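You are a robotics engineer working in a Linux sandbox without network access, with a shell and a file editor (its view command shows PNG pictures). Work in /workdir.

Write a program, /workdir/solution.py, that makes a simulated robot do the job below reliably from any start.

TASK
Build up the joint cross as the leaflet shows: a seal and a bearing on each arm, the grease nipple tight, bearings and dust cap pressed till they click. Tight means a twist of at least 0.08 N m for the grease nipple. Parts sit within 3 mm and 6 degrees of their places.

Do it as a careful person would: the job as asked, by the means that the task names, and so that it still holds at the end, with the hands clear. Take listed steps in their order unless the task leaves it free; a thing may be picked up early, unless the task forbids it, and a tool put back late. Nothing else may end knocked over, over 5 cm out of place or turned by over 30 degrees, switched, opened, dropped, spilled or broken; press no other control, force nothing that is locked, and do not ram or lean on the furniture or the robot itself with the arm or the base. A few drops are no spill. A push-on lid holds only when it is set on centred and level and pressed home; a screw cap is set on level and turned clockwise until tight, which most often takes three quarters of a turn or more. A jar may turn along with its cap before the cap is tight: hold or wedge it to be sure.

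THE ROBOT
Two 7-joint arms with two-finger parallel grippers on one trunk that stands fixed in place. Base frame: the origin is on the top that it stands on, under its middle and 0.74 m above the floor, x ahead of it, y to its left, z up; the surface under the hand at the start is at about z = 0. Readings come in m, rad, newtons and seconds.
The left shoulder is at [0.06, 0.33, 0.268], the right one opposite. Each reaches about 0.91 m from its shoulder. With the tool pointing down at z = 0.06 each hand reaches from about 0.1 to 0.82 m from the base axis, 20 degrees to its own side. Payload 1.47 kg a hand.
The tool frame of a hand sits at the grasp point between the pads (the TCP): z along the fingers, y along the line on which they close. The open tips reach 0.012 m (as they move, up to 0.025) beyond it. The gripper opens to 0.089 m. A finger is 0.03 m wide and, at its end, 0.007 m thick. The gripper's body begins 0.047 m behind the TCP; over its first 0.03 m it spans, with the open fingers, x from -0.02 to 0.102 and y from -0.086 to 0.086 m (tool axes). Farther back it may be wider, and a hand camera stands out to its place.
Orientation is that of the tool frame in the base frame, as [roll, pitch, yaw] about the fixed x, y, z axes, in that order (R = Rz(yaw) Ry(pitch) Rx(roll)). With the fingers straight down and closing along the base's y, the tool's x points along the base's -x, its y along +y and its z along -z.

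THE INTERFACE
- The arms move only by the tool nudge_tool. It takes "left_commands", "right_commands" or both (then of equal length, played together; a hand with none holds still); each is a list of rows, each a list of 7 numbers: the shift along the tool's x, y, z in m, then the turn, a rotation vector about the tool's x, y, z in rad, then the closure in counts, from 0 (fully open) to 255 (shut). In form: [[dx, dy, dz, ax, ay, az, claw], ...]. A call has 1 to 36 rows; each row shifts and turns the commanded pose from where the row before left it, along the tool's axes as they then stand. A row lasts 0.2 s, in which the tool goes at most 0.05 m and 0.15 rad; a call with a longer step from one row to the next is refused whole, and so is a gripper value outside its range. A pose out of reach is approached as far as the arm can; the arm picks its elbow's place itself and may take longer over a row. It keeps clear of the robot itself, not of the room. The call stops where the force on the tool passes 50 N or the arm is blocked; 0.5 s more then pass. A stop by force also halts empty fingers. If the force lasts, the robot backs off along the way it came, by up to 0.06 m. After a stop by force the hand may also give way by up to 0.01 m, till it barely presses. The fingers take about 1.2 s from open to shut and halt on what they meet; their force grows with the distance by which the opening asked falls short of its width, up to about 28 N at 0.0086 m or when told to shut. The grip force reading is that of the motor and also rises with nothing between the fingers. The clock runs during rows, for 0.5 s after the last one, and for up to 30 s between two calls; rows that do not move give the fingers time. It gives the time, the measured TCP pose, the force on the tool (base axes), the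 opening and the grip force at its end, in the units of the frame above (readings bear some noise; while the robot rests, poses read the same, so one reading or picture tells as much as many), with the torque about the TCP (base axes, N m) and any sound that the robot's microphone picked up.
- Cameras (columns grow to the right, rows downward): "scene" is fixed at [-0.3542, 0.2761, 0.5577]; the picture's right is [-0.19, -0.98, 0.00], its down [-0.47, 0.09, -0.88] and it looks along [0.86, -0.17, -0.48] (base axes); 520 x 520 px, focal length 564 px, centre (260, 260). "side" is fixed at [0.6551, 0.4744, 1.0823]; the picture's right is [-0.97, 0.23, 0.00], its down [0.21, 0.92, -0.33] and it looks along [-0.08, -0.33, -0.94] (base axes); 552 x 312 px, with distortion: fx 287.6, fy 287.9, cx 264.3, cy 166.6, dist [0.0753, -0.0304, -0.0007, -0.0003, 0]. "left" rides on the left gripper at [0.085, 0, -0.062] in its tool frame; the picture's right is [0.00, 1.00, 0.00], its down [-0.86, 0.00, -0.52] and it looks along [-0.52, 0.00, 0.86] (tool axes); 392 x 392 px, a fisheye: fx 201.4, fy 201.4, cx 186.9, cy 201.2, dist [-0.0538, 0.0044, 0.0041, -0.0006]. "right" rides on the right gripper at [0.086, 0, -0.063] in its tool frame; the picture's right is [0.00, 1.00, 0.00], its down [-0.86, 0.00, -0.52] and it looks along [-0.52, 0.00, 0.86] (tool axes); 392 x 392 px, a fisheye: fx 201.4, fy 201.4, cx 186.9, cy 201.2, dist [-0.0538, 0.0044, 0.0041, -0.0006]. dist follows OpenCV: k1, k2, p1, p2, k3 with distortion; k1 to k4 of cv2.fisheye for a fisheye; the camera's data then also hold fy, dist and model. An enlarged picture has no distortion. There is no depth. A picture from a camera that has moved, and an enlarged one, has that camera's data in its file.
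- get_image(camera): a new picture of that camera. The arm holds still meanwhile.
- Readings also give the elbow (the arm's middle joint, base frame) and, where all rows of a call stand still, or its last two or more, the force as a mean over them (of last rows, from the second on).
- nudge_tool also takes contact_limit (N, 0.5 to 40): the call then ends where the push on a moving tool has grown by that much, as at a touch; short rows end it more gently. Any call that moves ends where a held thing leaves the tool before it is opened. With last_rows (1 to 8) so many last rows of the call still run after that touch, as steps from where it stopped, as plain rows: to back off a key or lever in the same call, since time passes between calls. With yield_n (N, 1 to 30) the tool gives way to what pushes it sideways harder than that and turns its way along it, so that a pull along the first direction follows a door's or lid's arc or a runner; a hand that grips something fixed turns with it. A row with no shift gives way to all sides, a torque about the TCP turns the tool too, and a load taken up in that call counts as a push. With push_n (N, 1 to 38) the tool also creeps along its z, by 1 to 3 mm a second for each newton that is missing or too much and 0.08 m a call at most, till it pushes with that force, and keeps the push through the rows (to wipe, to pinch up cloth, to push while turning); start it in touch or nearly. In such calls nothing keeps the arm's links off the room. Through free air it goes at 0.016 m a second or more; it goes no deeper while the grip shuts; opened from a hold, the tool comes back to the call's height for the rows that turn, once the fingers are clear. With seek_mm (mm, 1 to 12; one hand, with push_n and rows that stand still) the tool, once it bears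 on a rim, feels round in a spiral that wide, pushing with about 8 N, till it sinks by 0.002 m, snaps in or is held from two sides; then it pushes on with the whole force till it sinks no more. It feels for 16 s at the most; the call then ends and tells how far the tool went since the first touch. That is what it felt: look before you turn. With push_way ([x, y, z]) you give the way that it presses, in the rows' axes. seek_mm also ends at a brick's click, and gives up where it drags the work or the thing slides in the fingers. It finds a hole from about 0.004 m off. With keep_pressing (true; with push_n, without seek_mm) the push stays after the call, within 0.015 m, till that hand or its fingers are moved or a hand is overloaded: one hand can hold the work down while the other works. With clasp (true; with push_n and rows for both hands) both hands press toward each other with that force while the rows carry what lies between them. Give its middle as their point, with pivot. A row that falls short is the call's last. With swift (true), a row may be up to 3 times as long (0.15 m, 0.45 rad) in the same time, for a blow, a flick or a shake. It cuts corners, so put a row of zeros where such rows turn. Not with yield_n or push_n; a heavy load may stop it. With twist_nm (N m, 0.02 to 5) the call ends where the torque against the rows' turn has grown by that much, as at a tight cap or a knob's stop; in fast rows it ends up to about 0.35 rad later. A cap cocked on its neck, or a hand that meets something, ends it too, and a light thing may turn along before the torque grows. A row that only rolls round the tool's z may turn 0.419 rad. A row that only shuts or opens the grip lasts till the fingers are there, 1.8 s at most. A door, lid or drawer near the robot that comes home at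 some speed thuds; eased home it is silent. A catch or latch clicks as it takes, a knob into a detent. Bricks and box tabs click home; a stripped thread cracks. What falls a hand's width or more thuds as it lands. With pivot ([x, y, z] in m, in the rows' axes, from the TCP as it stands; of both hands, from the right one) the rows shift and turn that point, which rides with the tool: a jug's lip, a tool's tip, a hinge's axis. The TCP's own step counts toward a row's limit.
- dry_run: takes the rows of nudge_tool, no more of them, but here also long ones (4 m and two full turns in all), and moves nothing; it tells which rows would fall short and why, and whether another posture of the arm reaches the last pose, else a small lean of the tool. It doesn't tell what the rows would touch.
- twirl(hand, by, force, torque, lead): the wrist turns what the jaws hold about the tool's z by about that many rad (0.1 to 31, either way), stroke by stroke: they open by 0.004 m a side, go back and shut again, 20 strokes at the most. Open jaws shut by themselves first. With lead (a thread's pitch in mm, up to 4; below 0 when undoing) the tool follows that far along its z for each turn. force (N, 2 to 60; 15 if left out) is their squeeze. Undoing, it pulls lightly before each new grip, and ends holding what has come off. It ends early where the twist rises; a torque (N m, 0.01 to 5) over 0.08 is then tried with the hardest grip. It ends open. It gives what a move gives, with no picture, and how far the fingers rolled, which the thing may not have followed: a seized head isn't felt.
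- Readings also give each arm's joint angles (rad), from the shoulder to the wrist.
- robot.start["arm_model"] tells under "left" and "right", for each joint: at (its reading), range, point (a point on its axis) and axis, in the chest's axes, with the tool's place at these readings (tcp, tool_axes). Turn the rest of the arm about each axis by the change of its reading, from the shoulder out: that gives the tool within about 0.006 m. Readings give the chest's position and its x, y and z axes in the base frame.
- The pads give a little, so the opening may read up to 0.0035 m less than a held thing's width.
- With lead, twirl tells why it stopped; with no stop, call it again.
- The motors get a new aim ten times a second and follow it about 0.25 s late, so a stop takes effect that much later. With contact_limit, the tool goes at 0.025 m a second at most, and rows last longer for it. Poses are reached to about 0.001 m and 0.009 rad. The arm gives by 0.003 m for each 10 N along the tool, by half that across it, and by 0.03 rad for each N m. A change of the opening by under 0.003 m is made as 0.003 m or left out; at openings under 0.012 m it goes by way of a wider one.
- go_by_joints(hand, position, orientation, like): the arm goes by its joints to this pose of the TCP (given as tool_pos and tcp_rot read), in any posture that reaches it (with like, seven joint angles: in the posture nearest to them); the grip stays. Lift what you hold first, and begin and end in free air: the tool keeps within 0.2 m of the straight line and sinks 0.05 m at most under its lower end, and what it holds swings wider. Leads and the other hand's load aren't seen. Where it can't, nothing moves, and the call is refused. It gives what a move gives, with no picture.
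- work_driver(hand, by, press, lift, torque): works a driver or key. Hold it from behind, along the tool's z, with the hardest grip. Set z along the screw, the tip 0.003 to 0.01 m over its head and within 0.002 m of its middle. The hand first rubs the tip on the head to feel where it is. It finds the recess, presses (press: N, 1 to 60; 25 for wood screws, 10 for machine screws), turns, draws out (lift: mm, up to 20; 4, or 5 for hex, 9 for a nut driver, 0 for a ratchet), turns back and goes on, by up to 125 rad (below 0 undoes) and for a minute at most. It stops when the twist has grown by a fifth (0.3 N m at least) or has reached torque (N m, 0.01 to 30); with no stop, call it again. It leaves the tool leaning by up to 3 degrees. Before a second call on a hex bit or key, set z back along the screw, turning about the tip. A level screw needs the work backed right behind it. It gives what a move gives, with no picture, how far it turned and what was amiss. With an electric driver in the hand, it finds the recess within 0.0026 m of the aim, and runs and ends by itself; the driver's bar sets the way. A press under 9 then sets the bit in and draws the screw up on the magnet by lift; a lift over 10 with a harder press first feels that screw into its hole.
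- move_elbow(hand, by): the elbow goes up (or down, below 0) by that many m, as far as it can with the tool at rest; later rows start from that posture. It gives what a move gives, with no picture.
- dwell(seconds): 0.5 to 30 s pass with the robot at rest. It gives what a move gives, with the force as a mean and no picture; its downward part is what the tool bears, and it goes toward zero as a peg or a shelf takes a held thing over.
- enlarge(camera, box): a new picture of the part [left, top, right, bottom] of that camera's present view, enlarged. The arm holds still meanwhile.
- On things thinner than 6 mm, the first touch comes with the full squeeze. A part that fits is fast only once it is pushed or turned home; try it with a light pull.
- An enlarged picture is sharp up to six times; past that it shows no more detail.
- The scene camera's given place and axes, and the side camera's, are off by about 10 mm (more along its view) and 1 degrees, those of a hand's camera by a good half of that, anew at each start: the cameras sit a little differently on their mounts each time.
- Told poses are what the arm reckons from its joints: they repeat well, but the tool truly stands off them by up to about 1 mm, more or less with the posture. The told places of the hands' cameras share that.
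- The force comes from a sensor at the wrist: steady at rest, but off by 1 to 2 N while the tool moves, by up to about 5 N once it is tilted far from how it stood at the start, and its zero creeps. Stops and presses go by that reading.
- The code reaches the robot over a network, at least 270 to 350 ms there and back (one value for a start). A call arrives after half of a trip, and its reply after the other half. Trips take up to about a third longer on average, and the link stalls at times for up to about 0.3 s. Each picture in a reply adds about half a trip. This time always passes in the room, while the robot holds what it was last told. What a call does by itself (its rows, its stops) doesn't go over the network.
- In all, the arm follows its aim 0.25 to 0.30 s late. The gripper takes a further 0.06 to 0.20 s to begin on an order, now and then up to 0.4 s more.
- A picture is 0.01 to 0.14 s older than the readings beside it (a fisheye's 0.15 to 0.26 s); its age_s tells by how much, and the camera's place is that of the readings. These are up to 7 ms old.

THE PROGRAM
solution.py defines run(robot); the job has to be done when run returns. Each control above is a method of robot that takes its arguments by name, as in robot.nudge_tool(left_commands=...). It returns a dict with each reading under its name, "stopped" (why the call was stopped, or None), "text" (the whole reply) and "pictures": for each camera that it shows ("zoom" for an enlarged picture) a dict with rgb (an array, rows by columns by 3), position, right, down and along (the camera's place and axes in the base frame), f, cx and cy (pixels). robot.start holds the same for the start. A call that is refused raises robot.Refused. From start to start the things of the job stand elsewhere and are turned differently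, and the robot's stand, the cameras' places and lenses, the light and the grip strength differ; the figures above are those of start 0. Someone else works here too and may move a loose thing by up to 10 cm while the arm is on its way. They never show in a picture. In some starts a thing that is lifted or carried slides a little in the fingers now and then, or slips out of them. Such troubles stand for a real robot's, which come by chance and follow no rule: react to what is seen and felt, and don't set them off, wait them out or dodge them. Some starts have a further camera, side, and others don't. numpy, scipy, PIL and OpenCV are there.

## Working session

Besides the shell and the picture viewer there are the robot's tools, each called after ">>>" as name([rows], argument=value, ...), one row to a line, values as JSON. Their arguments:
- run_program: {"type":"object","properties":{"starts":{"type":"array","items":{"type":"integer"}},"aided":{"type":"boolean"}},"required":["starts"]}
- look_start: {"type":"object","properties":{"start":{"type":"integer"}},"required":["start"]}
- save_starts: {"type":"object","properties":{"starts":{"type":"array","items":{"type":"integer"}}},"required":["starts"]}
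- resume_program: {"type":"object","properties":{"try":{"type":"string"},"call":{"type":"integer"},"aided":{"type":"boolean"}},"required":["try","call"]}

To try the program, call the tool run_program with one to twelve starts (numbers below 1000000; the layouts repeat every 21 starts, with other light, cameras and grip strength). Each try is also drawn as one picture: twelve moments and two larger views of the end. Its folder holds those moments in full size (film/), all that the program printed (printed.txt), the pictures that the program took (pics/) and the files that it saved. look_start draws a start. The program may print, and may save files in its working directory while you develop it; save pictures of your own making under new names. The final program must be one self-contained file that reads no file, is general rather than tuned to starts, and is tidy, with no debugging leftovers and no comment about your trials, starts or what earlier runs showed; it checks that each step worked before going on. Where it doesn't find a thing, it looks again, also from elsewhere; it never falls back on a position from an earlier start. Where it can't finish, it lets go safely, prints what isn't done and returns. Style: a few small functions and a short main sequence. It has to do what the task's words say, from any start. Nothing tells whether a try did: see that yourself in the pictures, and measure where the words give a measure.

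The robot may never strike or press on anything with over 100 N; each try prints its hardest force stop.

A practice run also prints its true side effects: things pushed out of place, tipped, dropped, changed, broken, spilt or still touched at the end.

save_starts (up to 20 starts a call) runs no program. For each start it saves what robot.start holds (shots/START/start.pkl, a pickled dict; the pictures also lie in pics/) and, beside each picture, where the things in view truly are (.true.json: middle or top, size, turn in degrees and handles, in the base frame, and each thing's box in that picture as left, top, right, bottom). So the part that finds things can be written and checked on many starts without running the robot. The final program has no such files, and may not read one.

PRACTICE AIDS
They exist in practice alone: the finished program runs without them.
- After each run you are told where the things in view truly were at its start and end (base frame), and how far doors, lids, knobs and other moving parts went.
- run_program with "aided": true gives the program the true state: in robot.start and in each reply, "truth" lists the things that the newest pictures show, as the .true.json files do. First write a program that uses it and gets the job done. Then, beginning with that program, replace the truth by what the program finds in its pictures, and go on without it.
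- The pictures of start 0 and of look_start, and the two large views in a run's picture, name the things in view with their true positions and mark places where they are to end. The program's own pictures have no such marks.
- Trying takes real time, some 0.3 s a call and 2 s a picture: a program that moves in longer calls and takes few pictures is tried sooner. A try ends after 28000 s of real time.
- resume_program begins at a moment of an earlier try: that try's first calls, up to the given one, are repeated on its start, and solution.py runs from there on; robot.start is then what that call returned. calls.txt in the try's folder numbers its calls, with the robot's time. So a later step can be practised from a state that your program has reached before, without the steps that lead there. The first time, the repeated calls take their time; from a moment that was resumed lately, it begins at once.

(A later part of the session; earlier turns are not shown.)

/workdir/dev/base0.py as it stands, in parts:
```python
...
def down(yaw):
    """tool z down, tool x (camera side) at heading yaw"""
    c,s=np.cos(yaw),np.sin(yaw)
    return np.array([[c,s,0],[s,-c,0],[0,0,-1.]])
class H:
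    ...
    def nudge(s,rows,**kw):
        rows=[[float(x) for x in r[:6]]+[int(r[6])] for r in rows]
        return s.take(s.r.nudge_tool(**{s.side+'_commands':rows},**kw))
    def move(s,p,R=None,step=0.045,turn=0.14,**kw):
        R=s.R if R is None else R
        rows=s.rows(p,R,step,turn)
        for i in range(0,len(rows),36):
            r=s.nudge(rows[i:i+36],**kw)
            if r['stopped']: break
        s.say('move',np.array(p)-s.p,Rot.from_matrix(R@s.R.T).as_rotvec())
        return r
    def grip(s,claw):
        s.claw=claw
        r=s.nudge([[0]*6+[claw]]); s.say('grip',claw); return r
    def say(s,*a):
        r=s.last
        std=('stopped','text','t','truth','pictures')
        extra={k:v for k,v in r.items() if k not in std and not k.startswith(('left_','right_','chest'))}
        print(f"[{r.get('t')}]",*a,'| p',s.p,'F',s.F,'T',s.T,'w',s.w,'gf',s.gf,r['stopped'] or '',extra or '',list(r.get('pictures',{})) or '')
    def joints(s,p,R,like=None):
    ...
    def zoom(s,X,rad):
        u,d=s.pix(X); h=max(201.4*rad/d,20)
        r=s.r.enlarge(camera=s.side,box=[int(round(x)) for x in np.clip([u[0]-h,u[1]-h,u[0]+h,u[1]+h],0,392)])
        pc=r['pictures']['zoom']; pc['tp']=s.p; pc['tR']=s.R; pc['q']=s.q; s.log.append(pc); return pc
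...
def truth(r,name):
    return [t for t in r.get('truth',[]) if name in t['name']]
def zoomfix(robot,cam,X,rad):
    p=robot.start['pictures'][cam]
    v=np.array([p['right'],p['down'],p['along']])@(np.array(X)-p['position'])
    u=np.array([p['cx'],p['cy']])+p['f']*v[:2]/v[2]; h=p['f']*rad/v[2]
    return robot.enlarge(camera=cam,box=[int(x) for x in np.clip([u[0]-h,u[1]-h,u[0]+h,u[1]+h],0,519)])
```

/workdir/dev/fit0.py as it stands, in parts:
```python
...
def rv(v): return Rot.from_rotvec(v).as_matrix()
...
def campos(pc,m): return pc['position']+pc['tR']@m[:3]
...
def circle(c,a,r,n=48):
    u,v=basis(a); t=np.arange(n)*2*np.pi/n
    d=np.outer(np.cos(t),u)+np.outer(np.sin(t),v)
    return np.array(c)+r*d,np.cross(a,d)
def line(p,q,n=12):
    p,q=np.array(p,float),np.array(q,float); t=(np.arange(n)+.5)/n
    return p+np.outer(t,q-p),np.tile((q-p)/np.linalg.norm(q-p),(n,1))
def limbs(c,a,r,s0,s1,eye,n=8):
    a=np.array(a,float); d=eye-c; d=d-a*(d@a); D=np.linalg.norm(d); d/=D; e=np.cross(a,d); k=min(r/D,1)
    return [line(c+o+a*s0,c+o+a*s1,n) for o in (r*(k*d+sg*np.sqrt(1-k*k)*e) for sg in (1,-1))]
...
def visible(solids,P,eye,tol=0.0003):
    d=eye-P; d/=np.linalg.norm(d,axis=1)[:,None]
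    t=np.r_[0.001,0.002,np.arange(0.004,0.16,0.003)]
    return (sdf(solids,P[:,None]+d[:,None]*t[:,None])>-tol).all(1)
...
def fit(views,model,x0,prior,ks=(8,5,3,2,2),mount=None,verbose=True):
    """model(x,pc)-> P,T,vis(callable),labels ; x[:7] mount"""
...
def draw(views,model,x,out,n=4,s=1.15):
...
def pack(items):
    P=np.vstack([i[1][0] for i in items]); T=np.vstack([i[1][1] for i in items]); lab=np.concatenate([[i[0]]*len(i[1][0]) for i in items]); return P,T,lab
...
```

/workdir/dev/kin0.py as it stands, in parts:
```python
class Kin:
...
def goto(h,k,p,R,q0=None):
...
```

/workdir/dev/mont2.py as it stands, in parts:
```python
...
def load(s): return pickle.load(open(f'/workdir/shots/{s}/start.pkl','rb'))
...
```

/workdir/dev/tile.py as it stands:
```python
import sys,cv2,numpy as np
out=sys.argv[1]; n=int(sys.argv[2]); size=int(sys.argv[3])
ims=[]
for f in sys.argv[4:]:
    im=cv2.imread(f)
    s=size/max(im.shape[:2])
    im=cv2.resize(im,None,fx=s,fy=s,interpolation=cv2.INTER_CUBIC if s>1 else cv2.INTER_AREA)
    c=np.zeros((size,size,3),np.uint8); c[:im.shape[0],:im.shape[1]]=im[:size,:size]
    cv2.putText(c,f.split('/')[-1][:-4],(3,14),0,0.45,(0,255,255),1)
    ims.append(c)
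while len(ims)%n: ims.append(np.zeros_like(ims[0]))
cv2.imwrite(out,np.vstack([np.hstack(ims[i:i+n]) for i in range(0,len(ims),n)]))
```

```bash
cd /workdir; cat > dev/geo3.py <<'E'
import sys; sys.path.insert(0,'/workdir/dev')
from fit0 import *
log2=pickle.load(open('runs/006_start0/log.pkl','rb'))
pc=pickle.load(open('runs/004_start0/log.pkl','rb'))[1]; Rc=np.array([pc['right'],pc['down'],pc['along']]).T
Rm=pc['tR'].T@Rc; pm=pc['tR'].T@(pc['position']-pc['tp'])
for p in log2:
    p['position']=p['tp']+p['tR']@pm; p['right'],p['down'],p['along']=(p['tR']@Rm).T
m=[0.0081,-0.006,-0.012,0.0058,0.0141,0.,0]
print('mount',pm+m[:3],Rot.from_matrix(Rm@rv(m[3:6])).as_rotvec())
def seal(x,pc):
    c=x[7:10]; yaw,pit,ro,ri,h=x[10:]; a=rv([0,0,yaw])@rv([0,pit,0])@[1,0,0]; eye=campos(pc,x)
    sol=[('t',c,a,ro,-h,h,ri),('b',c*[1,1,0],np.array([.1,.1,.016]))]
    it=[('o',circle(c+a*s,a,ro)) for s in (h,-h)]+[('i',circle(c+a*s,a,ri)) for s in (h,-h)]+[('l',l) for l in limbs(c,a,ro,-h,h,eye,3)]
    P,T,lab=pack(it)
    return P,T,lambda:visible(sol,P,eye),lab
V=[p for p in log2 if p['tag']=='seal']
x,_=fit(V,seal,m+[0.532,-0.051,0.037,np.radians(108),0,0.029,0.0215,0.005],[0]*7+[.01]*3+[.1,.1,.003,.003,.003],ks=(12,8,5,3,2)); print(x[7:])
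draw(V[:4],seal,x,'/tmp/a.png')
def bear(x,pc):
    c=x[7:10]; yaw,pit,ro,ri,h,ch,g,gw=x[10:]; a=rv([0,0,yaw])@rv([0,pit,0])@[1,0,0]; eye=campos(pc,x)
    sol=[('c',c,a,ro,-h+ch,h-ch),('c',c,a,ro-ch,-h,h),('b',c*[1,1,0],np.array([.1,.1,.016]))]
    it=[('o',circle(c+a*s,a,ro)) for s in (h-ch,-h+ch)]+[('f',circle(c+a*s,a,ro-ch)) for s in (h,-h)]+[('i',circle(c+a*h,a,ri))]+[('l',l) for l in limbs(c,a,ro,-h+ch,h-ch,eye,8)]+[('g',circle(c+a*(g+s),a,ro)) for s in (gw,-gw)]
    P,T,lab=pack(it)
    return P,T,lambda:visible(sol,P,eye,0.0002),lab
V=[p for p in log2 if p['tag']=='bearing']
x,_=fit(V,bear,m+[0.555,-0.122,0.038,np.radians(108),0,0.0297,0.025,0.0135,0.001,-0.003,0.001],[0]*7+[.01]*3+[.1,.1,.003,.003,.003,.001,.003,.001],ks=(10,8,5,3,2)); print(x[7:])
draw(V[:4],bear,x,'/tmp/b.png')
def fing(x,pc):
    hw,tip0,th,gap,s1,t1=x[7:]; w=pc['w']
    a=np.arcsin((w/2+0.026-0.035)/0.055); tip=0.0591+0.055*np.cos(a)-0.15+tip0
    it=[]
    for s in (1,-1):
        y=s*(w/2+gap)
        it+=[('tip',line([-hw+.004,y,tip],[hw-.004,y,tip],8)),('near',line([hw,y+s*th,tip-.003],[hw,y+s*th,tip-s1+.001],6)),('far',line([-hw,y,tip-.004],[-hw,y,tip-.03],8))]
    P,T,lab=pack(it)
    return P@pc['tR'].T+pc['tp'],T@pc['tR'].T,lambda:np.ones(len(P),bool),lab
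V=[p for p in log2 if p['tag']=='finger']
x=np.array(m+[0.015,0.061,0.006,0,0.015,0.012])
draw(V[:4],fing,x,'/tmp/c.png')
cv2.imwrite('dev/t.png',np.vstack([cv2.imread(f'/tmp/{k}.png') for k in 'abc']))
E
python3 dev/geo3.py
```

```text
mount [ 0.0936 -0.005  -0.0742] [-0.4326 -0.4097  1.5234]
median |res| 0.223 {'i': (275, 0.23), 'l': (14, 1.57), 'o': (267, 0.21)}
[ 0.5303 -0.0519  0.0369  1.8905  0.0042  0.0281  0.0223  0.005 ]
median |res| 0.424 {'f': (264, 0.39), 'g': (189, 0.45), 'i': (200, 0.59), 'l': (73, 0.56), 'o': (266, 0.37)}
[ 0.554  -0.1231  0.0377  1.8795  0.0315  0.0296  0.0249  0.0131 -0.     -0.0025  0.001 ]
```

View /workdir/dev/t.png

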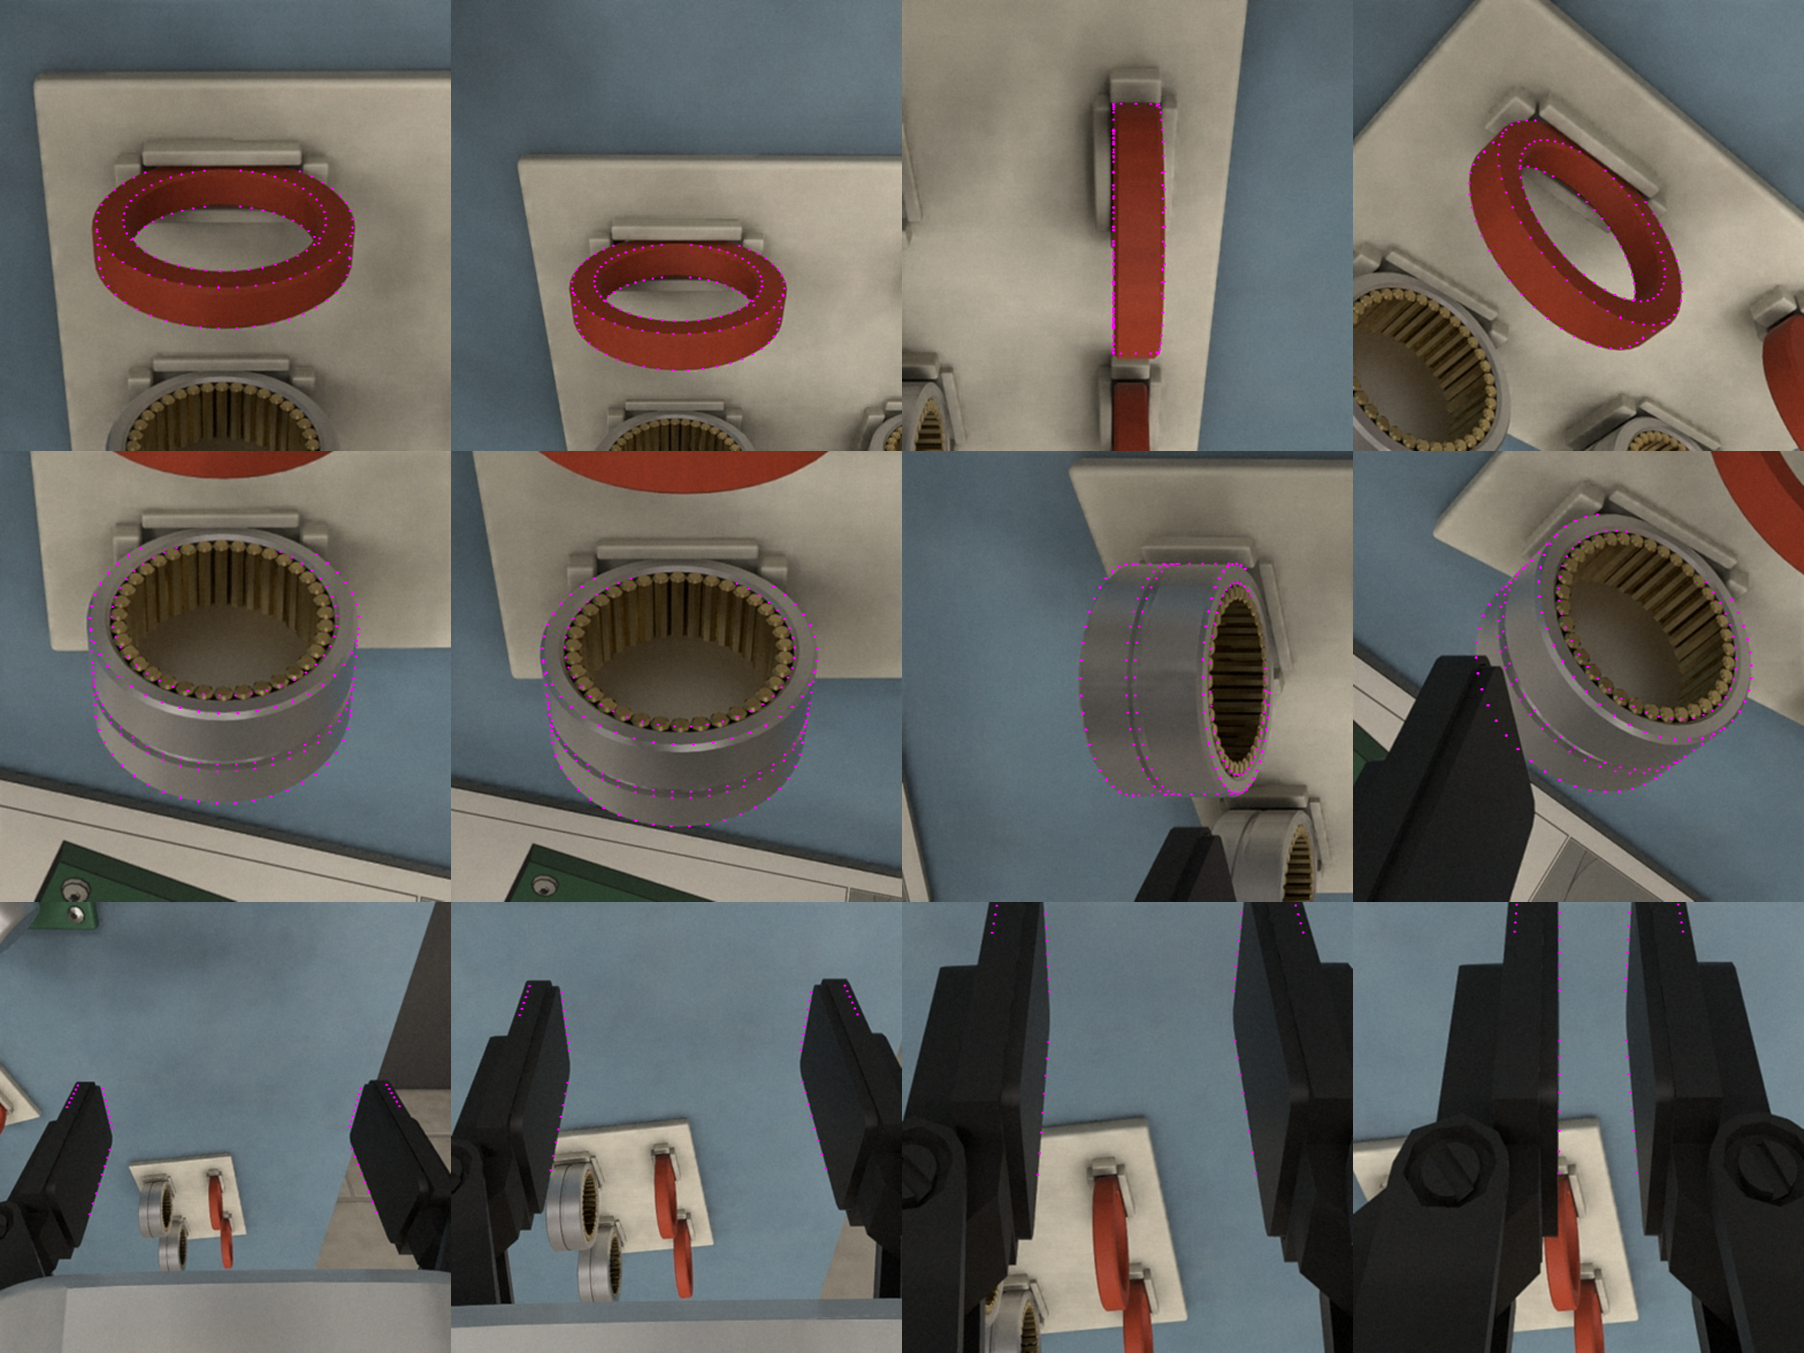

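```bash
cd /workdir
cat > dev/e4.py <<'E'
C=np.array([0.3689,0.0451,0.0786])
def still(L,n=3,**kw):
    return L.nudge([[0]*6+[L.claw]]*n,**kw)
def hand(robot,box=(110,170,265,325)):
    robot.enlarge(camera='left',box=list(box))
def rel(L,name,r=None):
    for t in truth(r or L.last,name):
        if np.linalg.norm(np.array(t['centre'])-L.p)<0.08: print('   truth',t['name'],t['centre'],t['size'],t['yaw'],t['tilt'],'in tool',L.R.T@(t['centre']-L.p))
def run(robot):
    L=H(robot,'left'); K=Kin(robot.start,'left')
    S=np.array([0.5303,-0.0519,0.037]); B=np.array([0.554,-0.1231,0.0377]); y=np.radians(108)
    goto(L,K,S+[0,0,0.15],down(y)); L.grip(35)
    L.move(S+[0,0,0.012],down(y),step=0.02); still(L); hand(robot)
    for c in (80,90,100,110):
        L.grip(c); still(L); L.say('still'); hand(robot)
    L.move(S+[0,0,0.15],down(y),step=0.02); still(L); hand(robot); rel(L,'seal',robot.get_image(camera='left'))
    t=np.radians(-45); a=np.array([np.cos(t),np.sin(t),0]); R=down(t+np.pi)
    goto(L,K,C+a*0.095+[0,0,0.1],R); L.move(C+a*0.09+[0,0,0.012],R,step=0.02); still(L); L.move(C+a*0.09+[0,0,0.012],R); hand(robot)
    for s in (0.078,0.07,0.06,0.054,0.051,0.049,0.047):
        L.move(C+a*s+[0,0,0.012],R,step=0.004,contact_limit=15); still(L); L.say('  s',(L.p-C)@a); 
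        if s in (0.07,0.047): hand(robot); zoomfix(robot,'scene',C+a*0.05,0.07)
    L.grip(35); L.move(L.p+[0,0,0.1],R,step=0.02); rel(L,'seal',robot.get_image(camera='left')); L.zoom(C+a*0.05,0.05)
    goto(L,K,B+[0,0,0.15],down(y)); L.move(B+[0,0,0.012],down(y),step=0.02); still(L); hand(robot)
    L.grip(255); L.move(B+[0,0,0.15],down(y),step=0.02); still(L); hand(robot); rel(L,'bear',robot.get_image(camera='left'))
    goto(L,K,C+a*0.105+[0,0,0.1],R); L.move(C+a*0.1+[0,0,0.012],R,step=0.02); still(L); L.move(C+a*0.1+[0,0,0.012],R); hand(robot)
    for s in (0.088,0.084,0.08,0.076,0.072,0.07,0.068,0.066,0.064,0.062):
        L.move(C+a*s+[0,0,0.012],R,step=0.004,contact_limit=25); still(L); L.say('  s',(L.p-C)@a); 
        if abs(L.F@a)>35: break
    hand(robot); zoomfix(robot,'scene',C+a*0.05,0.07)
    L.grip(35); L.move(L.p+[0,0,0.1],R,step=0.02); L.zoom(C+a*0.05,0.05)
E
cat dev/base0.py dev/kin0.py dev/e4.py > solution.py; python3 - <<'E'
s=open('/workdir/dev/base0.py').read()
s=s.replace("not k.startswith(('left_','right_','chest'))","not k.startswith(('left_','right_','chest','left joints','right joints'))")
s=s.replace("""'| p',s.p,'F',s.F,'T',s.T,""","""'| p',s.p,'F',s.F.round(1).tolist(),""")
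s=s.replace("s.say('move',np.array(p)-s.p,Rot.from_matrix(R@s.R.T).as_rotvec())","s.say('move',((np.array(p)-s.p)*1000).round(1).tolist())")
open('/workdir/dev/base0.py','w').write(s)
E
cat dev/base0.py dev/kin0.py dev/e4.py > solution.py; echo '
def _quiet(run):
    def f(robot):
        try: run(robot)
        finally: print("\n"*1500)
    return f
run=_quiet(run)' > dev/quiet.py; cat dev/quiet.py >> solution.py
```

```text
(no output)
```

>>> run_program(starts=[0], aided=true)

```text
start 0: the program ran to its end; ended at 124 s after 87 calls; force stops 1, the hardest at 50 N; side effects: none; picture: runs/007_start0/film.png
truly, at the start (base frame, m): red seal middle [0.627, -0.019, 0.037], turned -162.0 degrees; red seal middle [0.532, -0.051, 0.037], turned -162.0 degrees; red seal middle [0.879, 0.231, 0.037], turned -171.0 degrees; red seal middle [0.78, 0.216, 0.037], turned -171.0 degrees; needle bearing middle [0.65, -0.091, 0.038], turned -162.0 degrees; needle bearing middle [0.555, -0.122, 0.038], turned -162.0 degrees; needle bearing middle [0.891, 0.157, 0.038], turned -171.0 degrees; needle bearing middle [0.792, 0.142, 0.038], turned -171.0 degrees; grease nipple middle [0.139, 0.018, 0.009], turned 79.0 degrees; yellow dust cap middle [0.116, 0.051, 0.034], turned -95.0 degrees; leaflet middle [0.553, -0.318, 0.133], turned 179.0 degrees; nipple holder middle [0.14, 0.049, 0.017], turned 175.0 degrees; bearing cradle middle [0.592, -0.073, 0.008], turned -162.0 degrees
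truly, at the end (base frame, m): red seal middle [0.627, -0.019, 0.037], turned -162.0 degrees; red seal middle [0.45, -0.044, 0.012], turned -135.0 degrees; red seal middle [0.879, 0.231, 0.037], turned -171.0 degrees; red seal middle [0.78, 0.216, 0.037], turned -171.0 degrees; needle bearing middle [0.65, -0.09, 0.038], turned -162.0 degrees; needle bearing middle [0.42, -0.005, 0.078], turned -135.0 degrees; needle bearing middle [0.891, 0.157, 0.038], turned -171.0 degrees; needle bearing middle [0.792, 0.142, 0.038], turned -171.0 degrees; grease nipple middle [0.139, 0.018, 0.009], turned 79.0 degrees; yellow dust cap middle [0.116, 0.051, 0.034], turned -95.0 degrees; bearing cradle middle [0.592, -0.073, 0.008], turned -162.0 degrees; nipple holder middle [0.14, 0.049, 0.017], turned 175.0 degrees; leaflet middle [0.553, -0.318, 0.133], turned 179.0 degrees
limit at 50 N (the readings are from after the stop); the commanded pose is now the measured one {'stops so far': '1, the hardest at 50 N', 'stopped in row 2 (left hand)': 'the force on the tool passed its limit at 50 N (the readings are from after the stop); the commanded pose is now the measured one'} 
[114.9]   s 0.06696301217836603 | p [ 0.416  -0.0025  0.0922] F [1.4, -1.4, -3.6] w 0.0603 gf 27.7  {'stops so far': '1, the hardest at 50 N'} 
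[116.3] move [-3.2, 3.8, -1.5] | p [ 0.4159 -0.0025  0.0921] F [7.3, -7.3, -5.9] w 0.0603 gf 27.3  {'stops so far': '1, the hardest at 50 N'} 
[117.8]   s 0.06689230150024739 | p [ 0.4159 -0.0025  0.0922] F [8.0, -7.8, -6.0] w 0.0603 gf 27.8  {'stops so far': '1, the hardest at 50 N'} 
[121.1] grip 35 | p [ 0.416  -0.0025  0.0922] F [0.3, -0.1, 0.2] w 0.0768 gf 0.0  {'stops so far': '1, the hardest at 50 N'} 
[123.0] move [3.0, -3.5, 1.7] | p [0.413  0.001  0.1905] F [0.4, 0.1, 0.2] w 0.0768 gf 0.1  {'stops so far': '1, the hardest at 50 N'}
```

```bash
cd /workdir; d=$(ls -d runs/* | tail -1); grep -v '^$' $d/printed.txt | cut -c1-260; python3 dev/tile.py dev/t.png 5 360 $d/pics/*zoom*.png
```

```text
[6.9] joints [0.     0.0002 0.0003] [ 0.717  0.494 -0.044  1.494  0.023  1.154  2.557] | p [ 0.5303 -0.0521  0.1867] F [0.4, -0.1, 0.1] w 0.0887 gf 0.1   
[8.1] grip 35 | p [ 0.5302 -0.0523  0.1865] F [0.3, 0.0, -0.1] w 0.0768 gf 0.0   
[10.5] move [-0.1, 0.6, -1.3] | p [ 0.5304 -0.0525  0.0503] F [0.3, -0.1, 0.0] w 0.0768 gf 0.1   
[14.0] grip 80 | p [ 0.5302 -0.0522  0.0501] F [0.2, -0.1, 0.1] w 0.0609 gf 0.0   
[15.5] still | p [ 0.5302 -0.0522  0.0501] F [0.2, 0.1, 0.1] w 0.0609 gf 0.0   
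[17.6] grip 90 | p [ 0.5302 -0.0522  0.0502] F [0.0, 0.1, 0.3] w 0.0583 gf 0.7   
[19.1] still | p [ 0.5302 -0.0522  0.0502] F [0.3, 0.1, 0.4] w 0.0583 gf 0.9   
[21.1] grip 100 | p [ 0.5302 -0.0522  0.0502] F [0.1, 0.2, 0.3] w 0.0551 gf 1.3   
[22.6] still | p [ 0.5302 -0.0521  0.0501] F [0.3, 0.2, -0.1] w 0.0545 gf 0.4   
[24.4] grip 110 | p [ 0.5302 -0.0522  0.0503] F [0.3, 0.2, 0.9] w 0.0513 gf 0.9   
[25.9] still | p [ 0.5302 -0.0522  0.0503] F [0.3, -0.1, 1.0] w 0.0513 gf 1.6   
[28.7] move [0.0, 0.0, 1.1] | p [ 0.5303 -0.0519  0.1859] F [0.3, -0.1, -0.6] w 0.0513 gf 0.8   
   truth red seal [0.532, -0.051, 0.172] [0.058, 0.058, 0.01] -162.0 89 in tool [0.0005 0.0017 0.014 ]
[33.3] joints [ 0.0005 -0.0003  0.0003] [ 1.009  0.201 -0.272  1.948  0.063  0.998  3.063] | p [ 0.4356 -0.0218  0.1783] F [0.2, 0.4, -0.1] w 0.0513 gf 1.4   
[35.2] move [-0.5, 1.0, -0.6] | p [ 0.433  -0.0195  0.0912] F [0.3, 0.0, -0.2] w 0.0513 gf 2.0   
[37.9] move [-0.5, -0.3, 0.4] | p [ 0.433  -0.0182  0.0902] F [0.5, 0.1, -0.2] w 0.0513 gf 1.1   
[40.2] move [-1.1, 1.1, -0.6] | p [ 0.4252 -0.0112  0.0912] F [3.9, -2.7, -0.1] w 0.0519 gf 3.5   
[41.6]   s 0.07933738084913061 | p [ 0.425  -0.011   0.0915] F [3.6, -2.3, 0.0] w 0.0525 gf 3.9   
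[43.1] move [-1.8, 2.5, -1.1] | p [ 0.4202 -0.0069  0.0917] F [7.0, -6.8, 0.0] w 0.0531 gf 6.5   
[44.6]   s 0.07290270914033303 | p [ 0.4201 -0.0068  0.0919] F [6.3, -6.3, -0.1] w 0.0536 gf 6.2   
[48.2] move [-0.4, 0.8, 0.1] | p [0.4117 0.0019 0.0905] F [0.6, -0.1, -0.3] w 0.0516 gf 16.6 stopped in row 4 (left hand): the held thing left the tool; the commanded pose is now the measured one {'stopped in row 4 (left hand)': 'the held thing left the tool; 
[50.2]   s 0.06095260453828037 | p [0.413  0.003  0.0904] F [0.2, 0.2, -0.1] w 0.0505 gf 0.2 stopped in row 3 (left hand): the held thing left the tool; the commanded pose is now the measured one {'stopped in row 3 (left hand)': 'the held thing left the tool; 
[51.8] move [-6.3, 3.2, -0.4] | p [0.4134 0.0037 0.091 ] F [0.4, 0.1, 0.2] w 0.0505 gf 0.1 stopped in row 2 (left hand): the force on the tool changed by as much as was asked; the commanded pose now lies on the row's line, as far along as the tool got {'stoppe
[53.2]   s 0.060811183182043066 | p [0.4135 0.0037 0.0909] F [0.8, 0.1, 0.3] w 0.0505 gf 0.0   
[54.7] move [-8.4, 5.5, 0.0] | p [0.4134 0.0035 0.0906] F [1.9, -1.3, -1.2] w 0.0505 gf 0.1 stopped in row 3 (left hand): the force on the tool changed by as much as was asked; the commanded pose now lies on the row's line, as far along as the tool got {'stopp
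[56.2]   s 0.060881893860161726 | p [0.4135 0.0036 0.0906] F [1.6, -1.6, -1.7] w 0.0505 gf 0.0   
[57.8] move [-9.9, 6.9, 0.0] | p [0.4134 0.0036 0.0906] F [1.3, -1.0, -1.0] w 0.0505 gf 0.0 stopped in row 4 (left hand): the force on the tool changed by as much as was asked; the commanded pose now lies on the row's line, as far along as the tool got {'stopp
[59.3]   s 0.060952604538280386 | p [0.4134 0.0034 0.0903] F [0.9, -0.7, -0.4] w 0.0505 gf 0.0   
[60.8] move [-11.1, 8.5, 0.2] | p [0.4132 0.0034 0.0904] F [1.4, -0.8, -0.8] w 0.0505 gf 0.1 stopped in row 3 (left hand): the force on the tool changed by as much as was asked; the commanded pose now lies on the row's line, as far along as the tool got {'stop
[62.3]   s 0.060811183182043094 | p [0.4132 0.0034 0.0904] F [1.5, -0.4, -0.9] w 0.0505 gf 0.0   
[65.2] grip 35 | p [0.4131 0.0036 0.0907] F [0.0, 0.2, 0.0] w 0.0763 gf 0.0   
[67.2] move [0.0, -0.5, 0.1] | p [0.4131 0.0041 0.1906] F [0.3, 0.2, 0.3] w 0.0763 gf 0.0   
[70.5] joints [-0.0007 -0.0003  0.0004] [ 0.756  0.785 -0.024  1.018  0.017  1.34   2.616] | p [ 0.5547 -0.1228  0.1873] F [0.3, 0.4, 0.0] w 0.0763 gf 0.0   
[73.0] move [0.4, 0.6, -0.2] | p [ 0.5536 -0.1237  0.0499] F [0.4, 0.1, -0.2] w 0.0763 gf 0.0   
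[77.3] grip 255 | p [ 0.5532 -0.1233  0.0502] F [1.5, -0.2, 0.3] w 0.06 gf 27.6   
[79.8] move [0.5, -0.2, 0.9] | p [ 0.5535 -0.1229  0.1868] F [0.3, 0.0, -3.5] w 0.06 gf 28.1   
   truth needle bearing [0.554, -0.122, 0.174] [0.06, 0.059, 0.027] -162.0 90 in tool [0.0008 0.0008 0.0126]
[84.7] joints [-0.0003 -0.0004  0.0003] [ 0.972  0.234 -0.237  1.904  0.065  1.009  3.065] | p [ 0.4434 -0.0287  0.1783] F [0.5, -0.3, -3.3] w 0.06 gf 27.3   
[86.6] move [0.8, 0.4, -0.4] | p [ 0.4388 -0.026   0.091 ] F [0.5, 0.1, -3.6] w 0.06 gf 27.6   
[89.3] move [-0.5, -0.3, 0.7] | p [ 0.4401 -0.0253  0.0899] F [0.0, -0.1, -3.4] w 0.06 gf 27.3   
[91.5] move [0.5, 0.6, -0.5] | p [ 0.4306 -0.0177  0.0911] F [0.3, 0.2, -3.5] w 0.06 gf 27.8   
[93.0]   s 0.08810550493584383 | p [ 0.4308 -0.0176  0.0909] F [0.4, 0.1, -3.6] w 0.06 gf 27.5   
[94.2] move [-1.9, 2.1, -0.6] | p [ 0.4302 -0.0164  0.0912] F [3.6, -3.9, -6.1] w 0.06 gf 27.1   
[95.7]   s 0.08676200205158936 | p [ 0.4301 -0.0164  0.0912] F [3.7, -4.0, -6.2] w 0.06 gf 27.5   
[97.1] move [2.1, -2.6, 0.3] | p [ 0.4234 -0.0089  0.0903] F [-0.8, -1.2, -3.4] w 0.06 gf 27.6   
[98.6]   s 0.07679179643685906 | p [ 0.4234 -0.009   0.0903] F [-1.9, -1.0, -3.4] w 0.06 gf 27.7   
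[99.7] move [-1.0, 0.5, 0.2] | p [ 0.4236 -0.0091  0.0904] F [-0.1, -1.3, -3.5] w 0.06 gf 27.9   
[101.2]   s 0.07665037508062175 | p [ 0.4233 -0.0089  0.0904] F [0.1, -0.3, -2.7] w 0.06 gf 27.2   
[102.6] move [-0.1, 0.1, 0.2] | p [ 0.4199 -0.0059  0.0904] F [0.2, -1.1, -5.0] w 0.06 gf 28.1   
[104.0]   s 0.07212489168102784 | p [ 0.4199 -0.0059  0.0904] F [-0.6, -0.4, -5.6] w 0.06 gf 27.0   
[105.2] move [-1.3, 1.4, 0.1] | p [ 0.4197 -0.0058  0.0905] F [4.9, -6.0, -9.3] w 0.06 gf 27.5   
[106.7]   s 0.07191275964667186 | p [ 0.4196 -0.0059  0.0905] F [5.0, -6.0, -9.3] w 0.06 gf 27.6   
[107.8] move [-2.1, 2.8, 0.0] | p [ 0.4191 -0.0058  0.0906] F [10.8, -11.7, -13.8] w 0.06 gf 27.6   
[109.3]   s 0.07148849557795993 | p [ 0.4191 -0.0058  0.0907] F [10.8, -11.9, -13.6] w 0.06 gf 27.2   
[110.6] move [-2.0, 2.7, -0.5] | p [ 0.4176 -0.0043  0.0911] F [14.4, -15.9, -14.9] w 0.0603 gf 28.0  {'heard': 'snap'} 
[112.0]   s 0.06922575387816299 | p [ 0.4175 -0.0042  0.0912] F [14.5, -15.7, -14.6] w 0.0603 gf 27.7   
[113.5] move [-1.8, 2.3, -1.5] | p [ 0.416  -0.0025  0.0921] F [-0.9, 0.4, -2.9] w 0.0603 gf 27.5 stopped in row 2 (left hand): the force on the tool passed its limit at 50 N (the readings are from after the stop); the commanded pose is now the measured one {'
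[114.9]   s 0.06696301217836603 | p [ 0.416  -0.0025  0.0922] F [1.4, -1.4, -3.6] w 0.0603 gf 27.7  {'stops so far': '1, the hardest at 50 N'} 
[116.3] move [-3.2, 3.8, -1.5] | p [ 0.4159 -0.0025  0.0921] F [7.3, -7.3, -5.9] w 0.0603 gf 27.3  {'stops so far': '1, the hardest at 50 N'} 
[117.8]   s 0.06689230150024739 | p [ 0.4159 -0.0025  0.0922] F [8.0, -7.8, -6.0] w 0.0603 gf 27.8  {'stops so far': '1, the hardest at 50 N'} 
[121.1] grip 35 | p [ 0.416  -0.0025  0.0922] F [0.3, -0.1, 0.2] w 0.0768 gf 0.0  {'stops so far': '1, the hardest at 50 N'} 
[123.0] move [3.0, -3.5, 1.7] | p [0.413  0.001  0.1905] F [0.4, 0.1, 0.2] w 0.0768 gf 0.1  {'stops so far': '1, the hardest at 50 N'} 
```

View /workdir/dev/t.png

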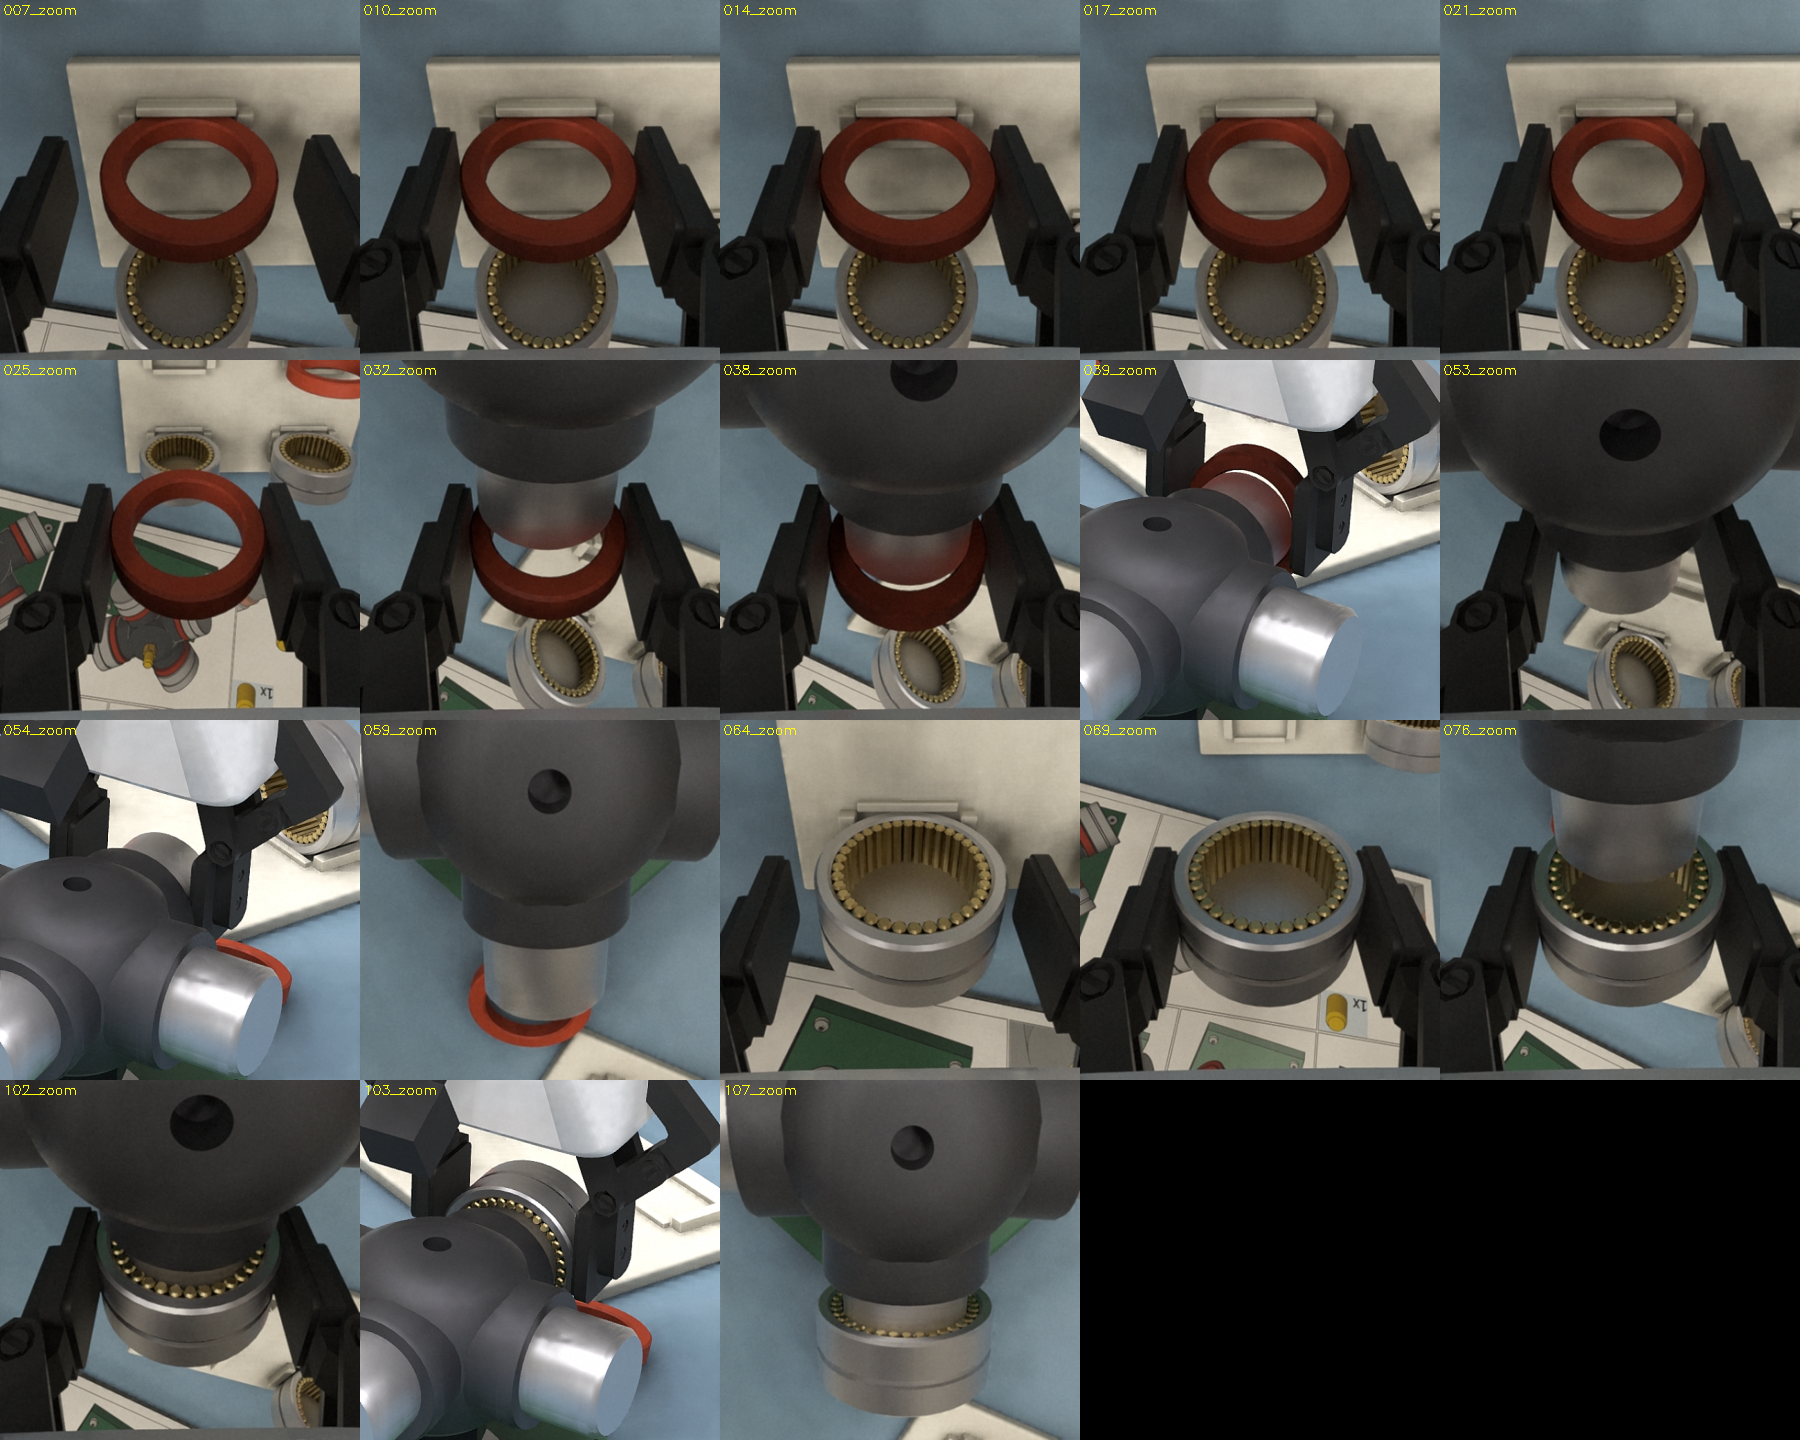

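```bash
cd /workdir
cat > dev/room0.py <<'E'
import sys; sys.path.insert(0,'/workdir/dev')
from fit0 import *
def load(s): return pickle.load(open(f'/workdir/shots/{s}/start.pkl','rb'))
def pj(pc,X):
    v=(X-pc['position'])@np.array([pc['right'],pc['down'],pc['along']]).T
    if pc.get('model')=='fisheye':
        r=np.hypot(v[...,0],v[...,1]); th=np.arctan2(r,v[...,2]); k=pc['dist']
        xy=(th*(1+k[0]*th**2+k[1]*th**4+k[2]*th**6+k[3]*th**8)/r)[...,None]*v[...,:2]; ok=th<1.05
    else:
        xy=v[...,:2]/v[...,2:]; r2=(xy**2).sum(-1); ok=(v[...,2]>0)&(r2<1.5)
        if 'dist' in pc: k=pc['dist']; xy=xy*(1+k[0]*r2+k[1]*r2**2)[...,None]
    u=np.array([pc['cx'],pc['cy']])+pc['f']*xy-.5
    u[~ok]=-100
    return u
if __name__=='__main__':
    rows=[]
    for s in (0,4,14):
        st=load(s); g=np.mgrid[1.5:-0.7:-0.005,1.1:-1.1:-0.005]; X=np.dstack([g[0],g[1],0*g[0]]); ims=[]
        for c,pc in st['pictures'].items():
            u=pj(pc,X).astype('f4'); im=cv2.remap(pc['rgb'][:,:,::-1],u[...,0],u[...,1],cv2.INTER_LINEAR)
            for k in np.arange(-1,1.6,.5):
                cv2.line(im,(0,int((1.5-k)*200)),(440,int((1.5-k)*200)),(0,255,255),1); cv2.line(im,(int((1.1-k)*200),0),(int((1.1-k)*200),440),(0,255,255),1)
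            cv2.circle(im,(220,300),3,(0,0,255),-1)
            ims.append(im)
        rows.append(np.hstack(ims))
    cv2.imwrite('dev/t.png',np.vstack(rows))
E
python3 dev/room0.py
```

```text
(no output)
```

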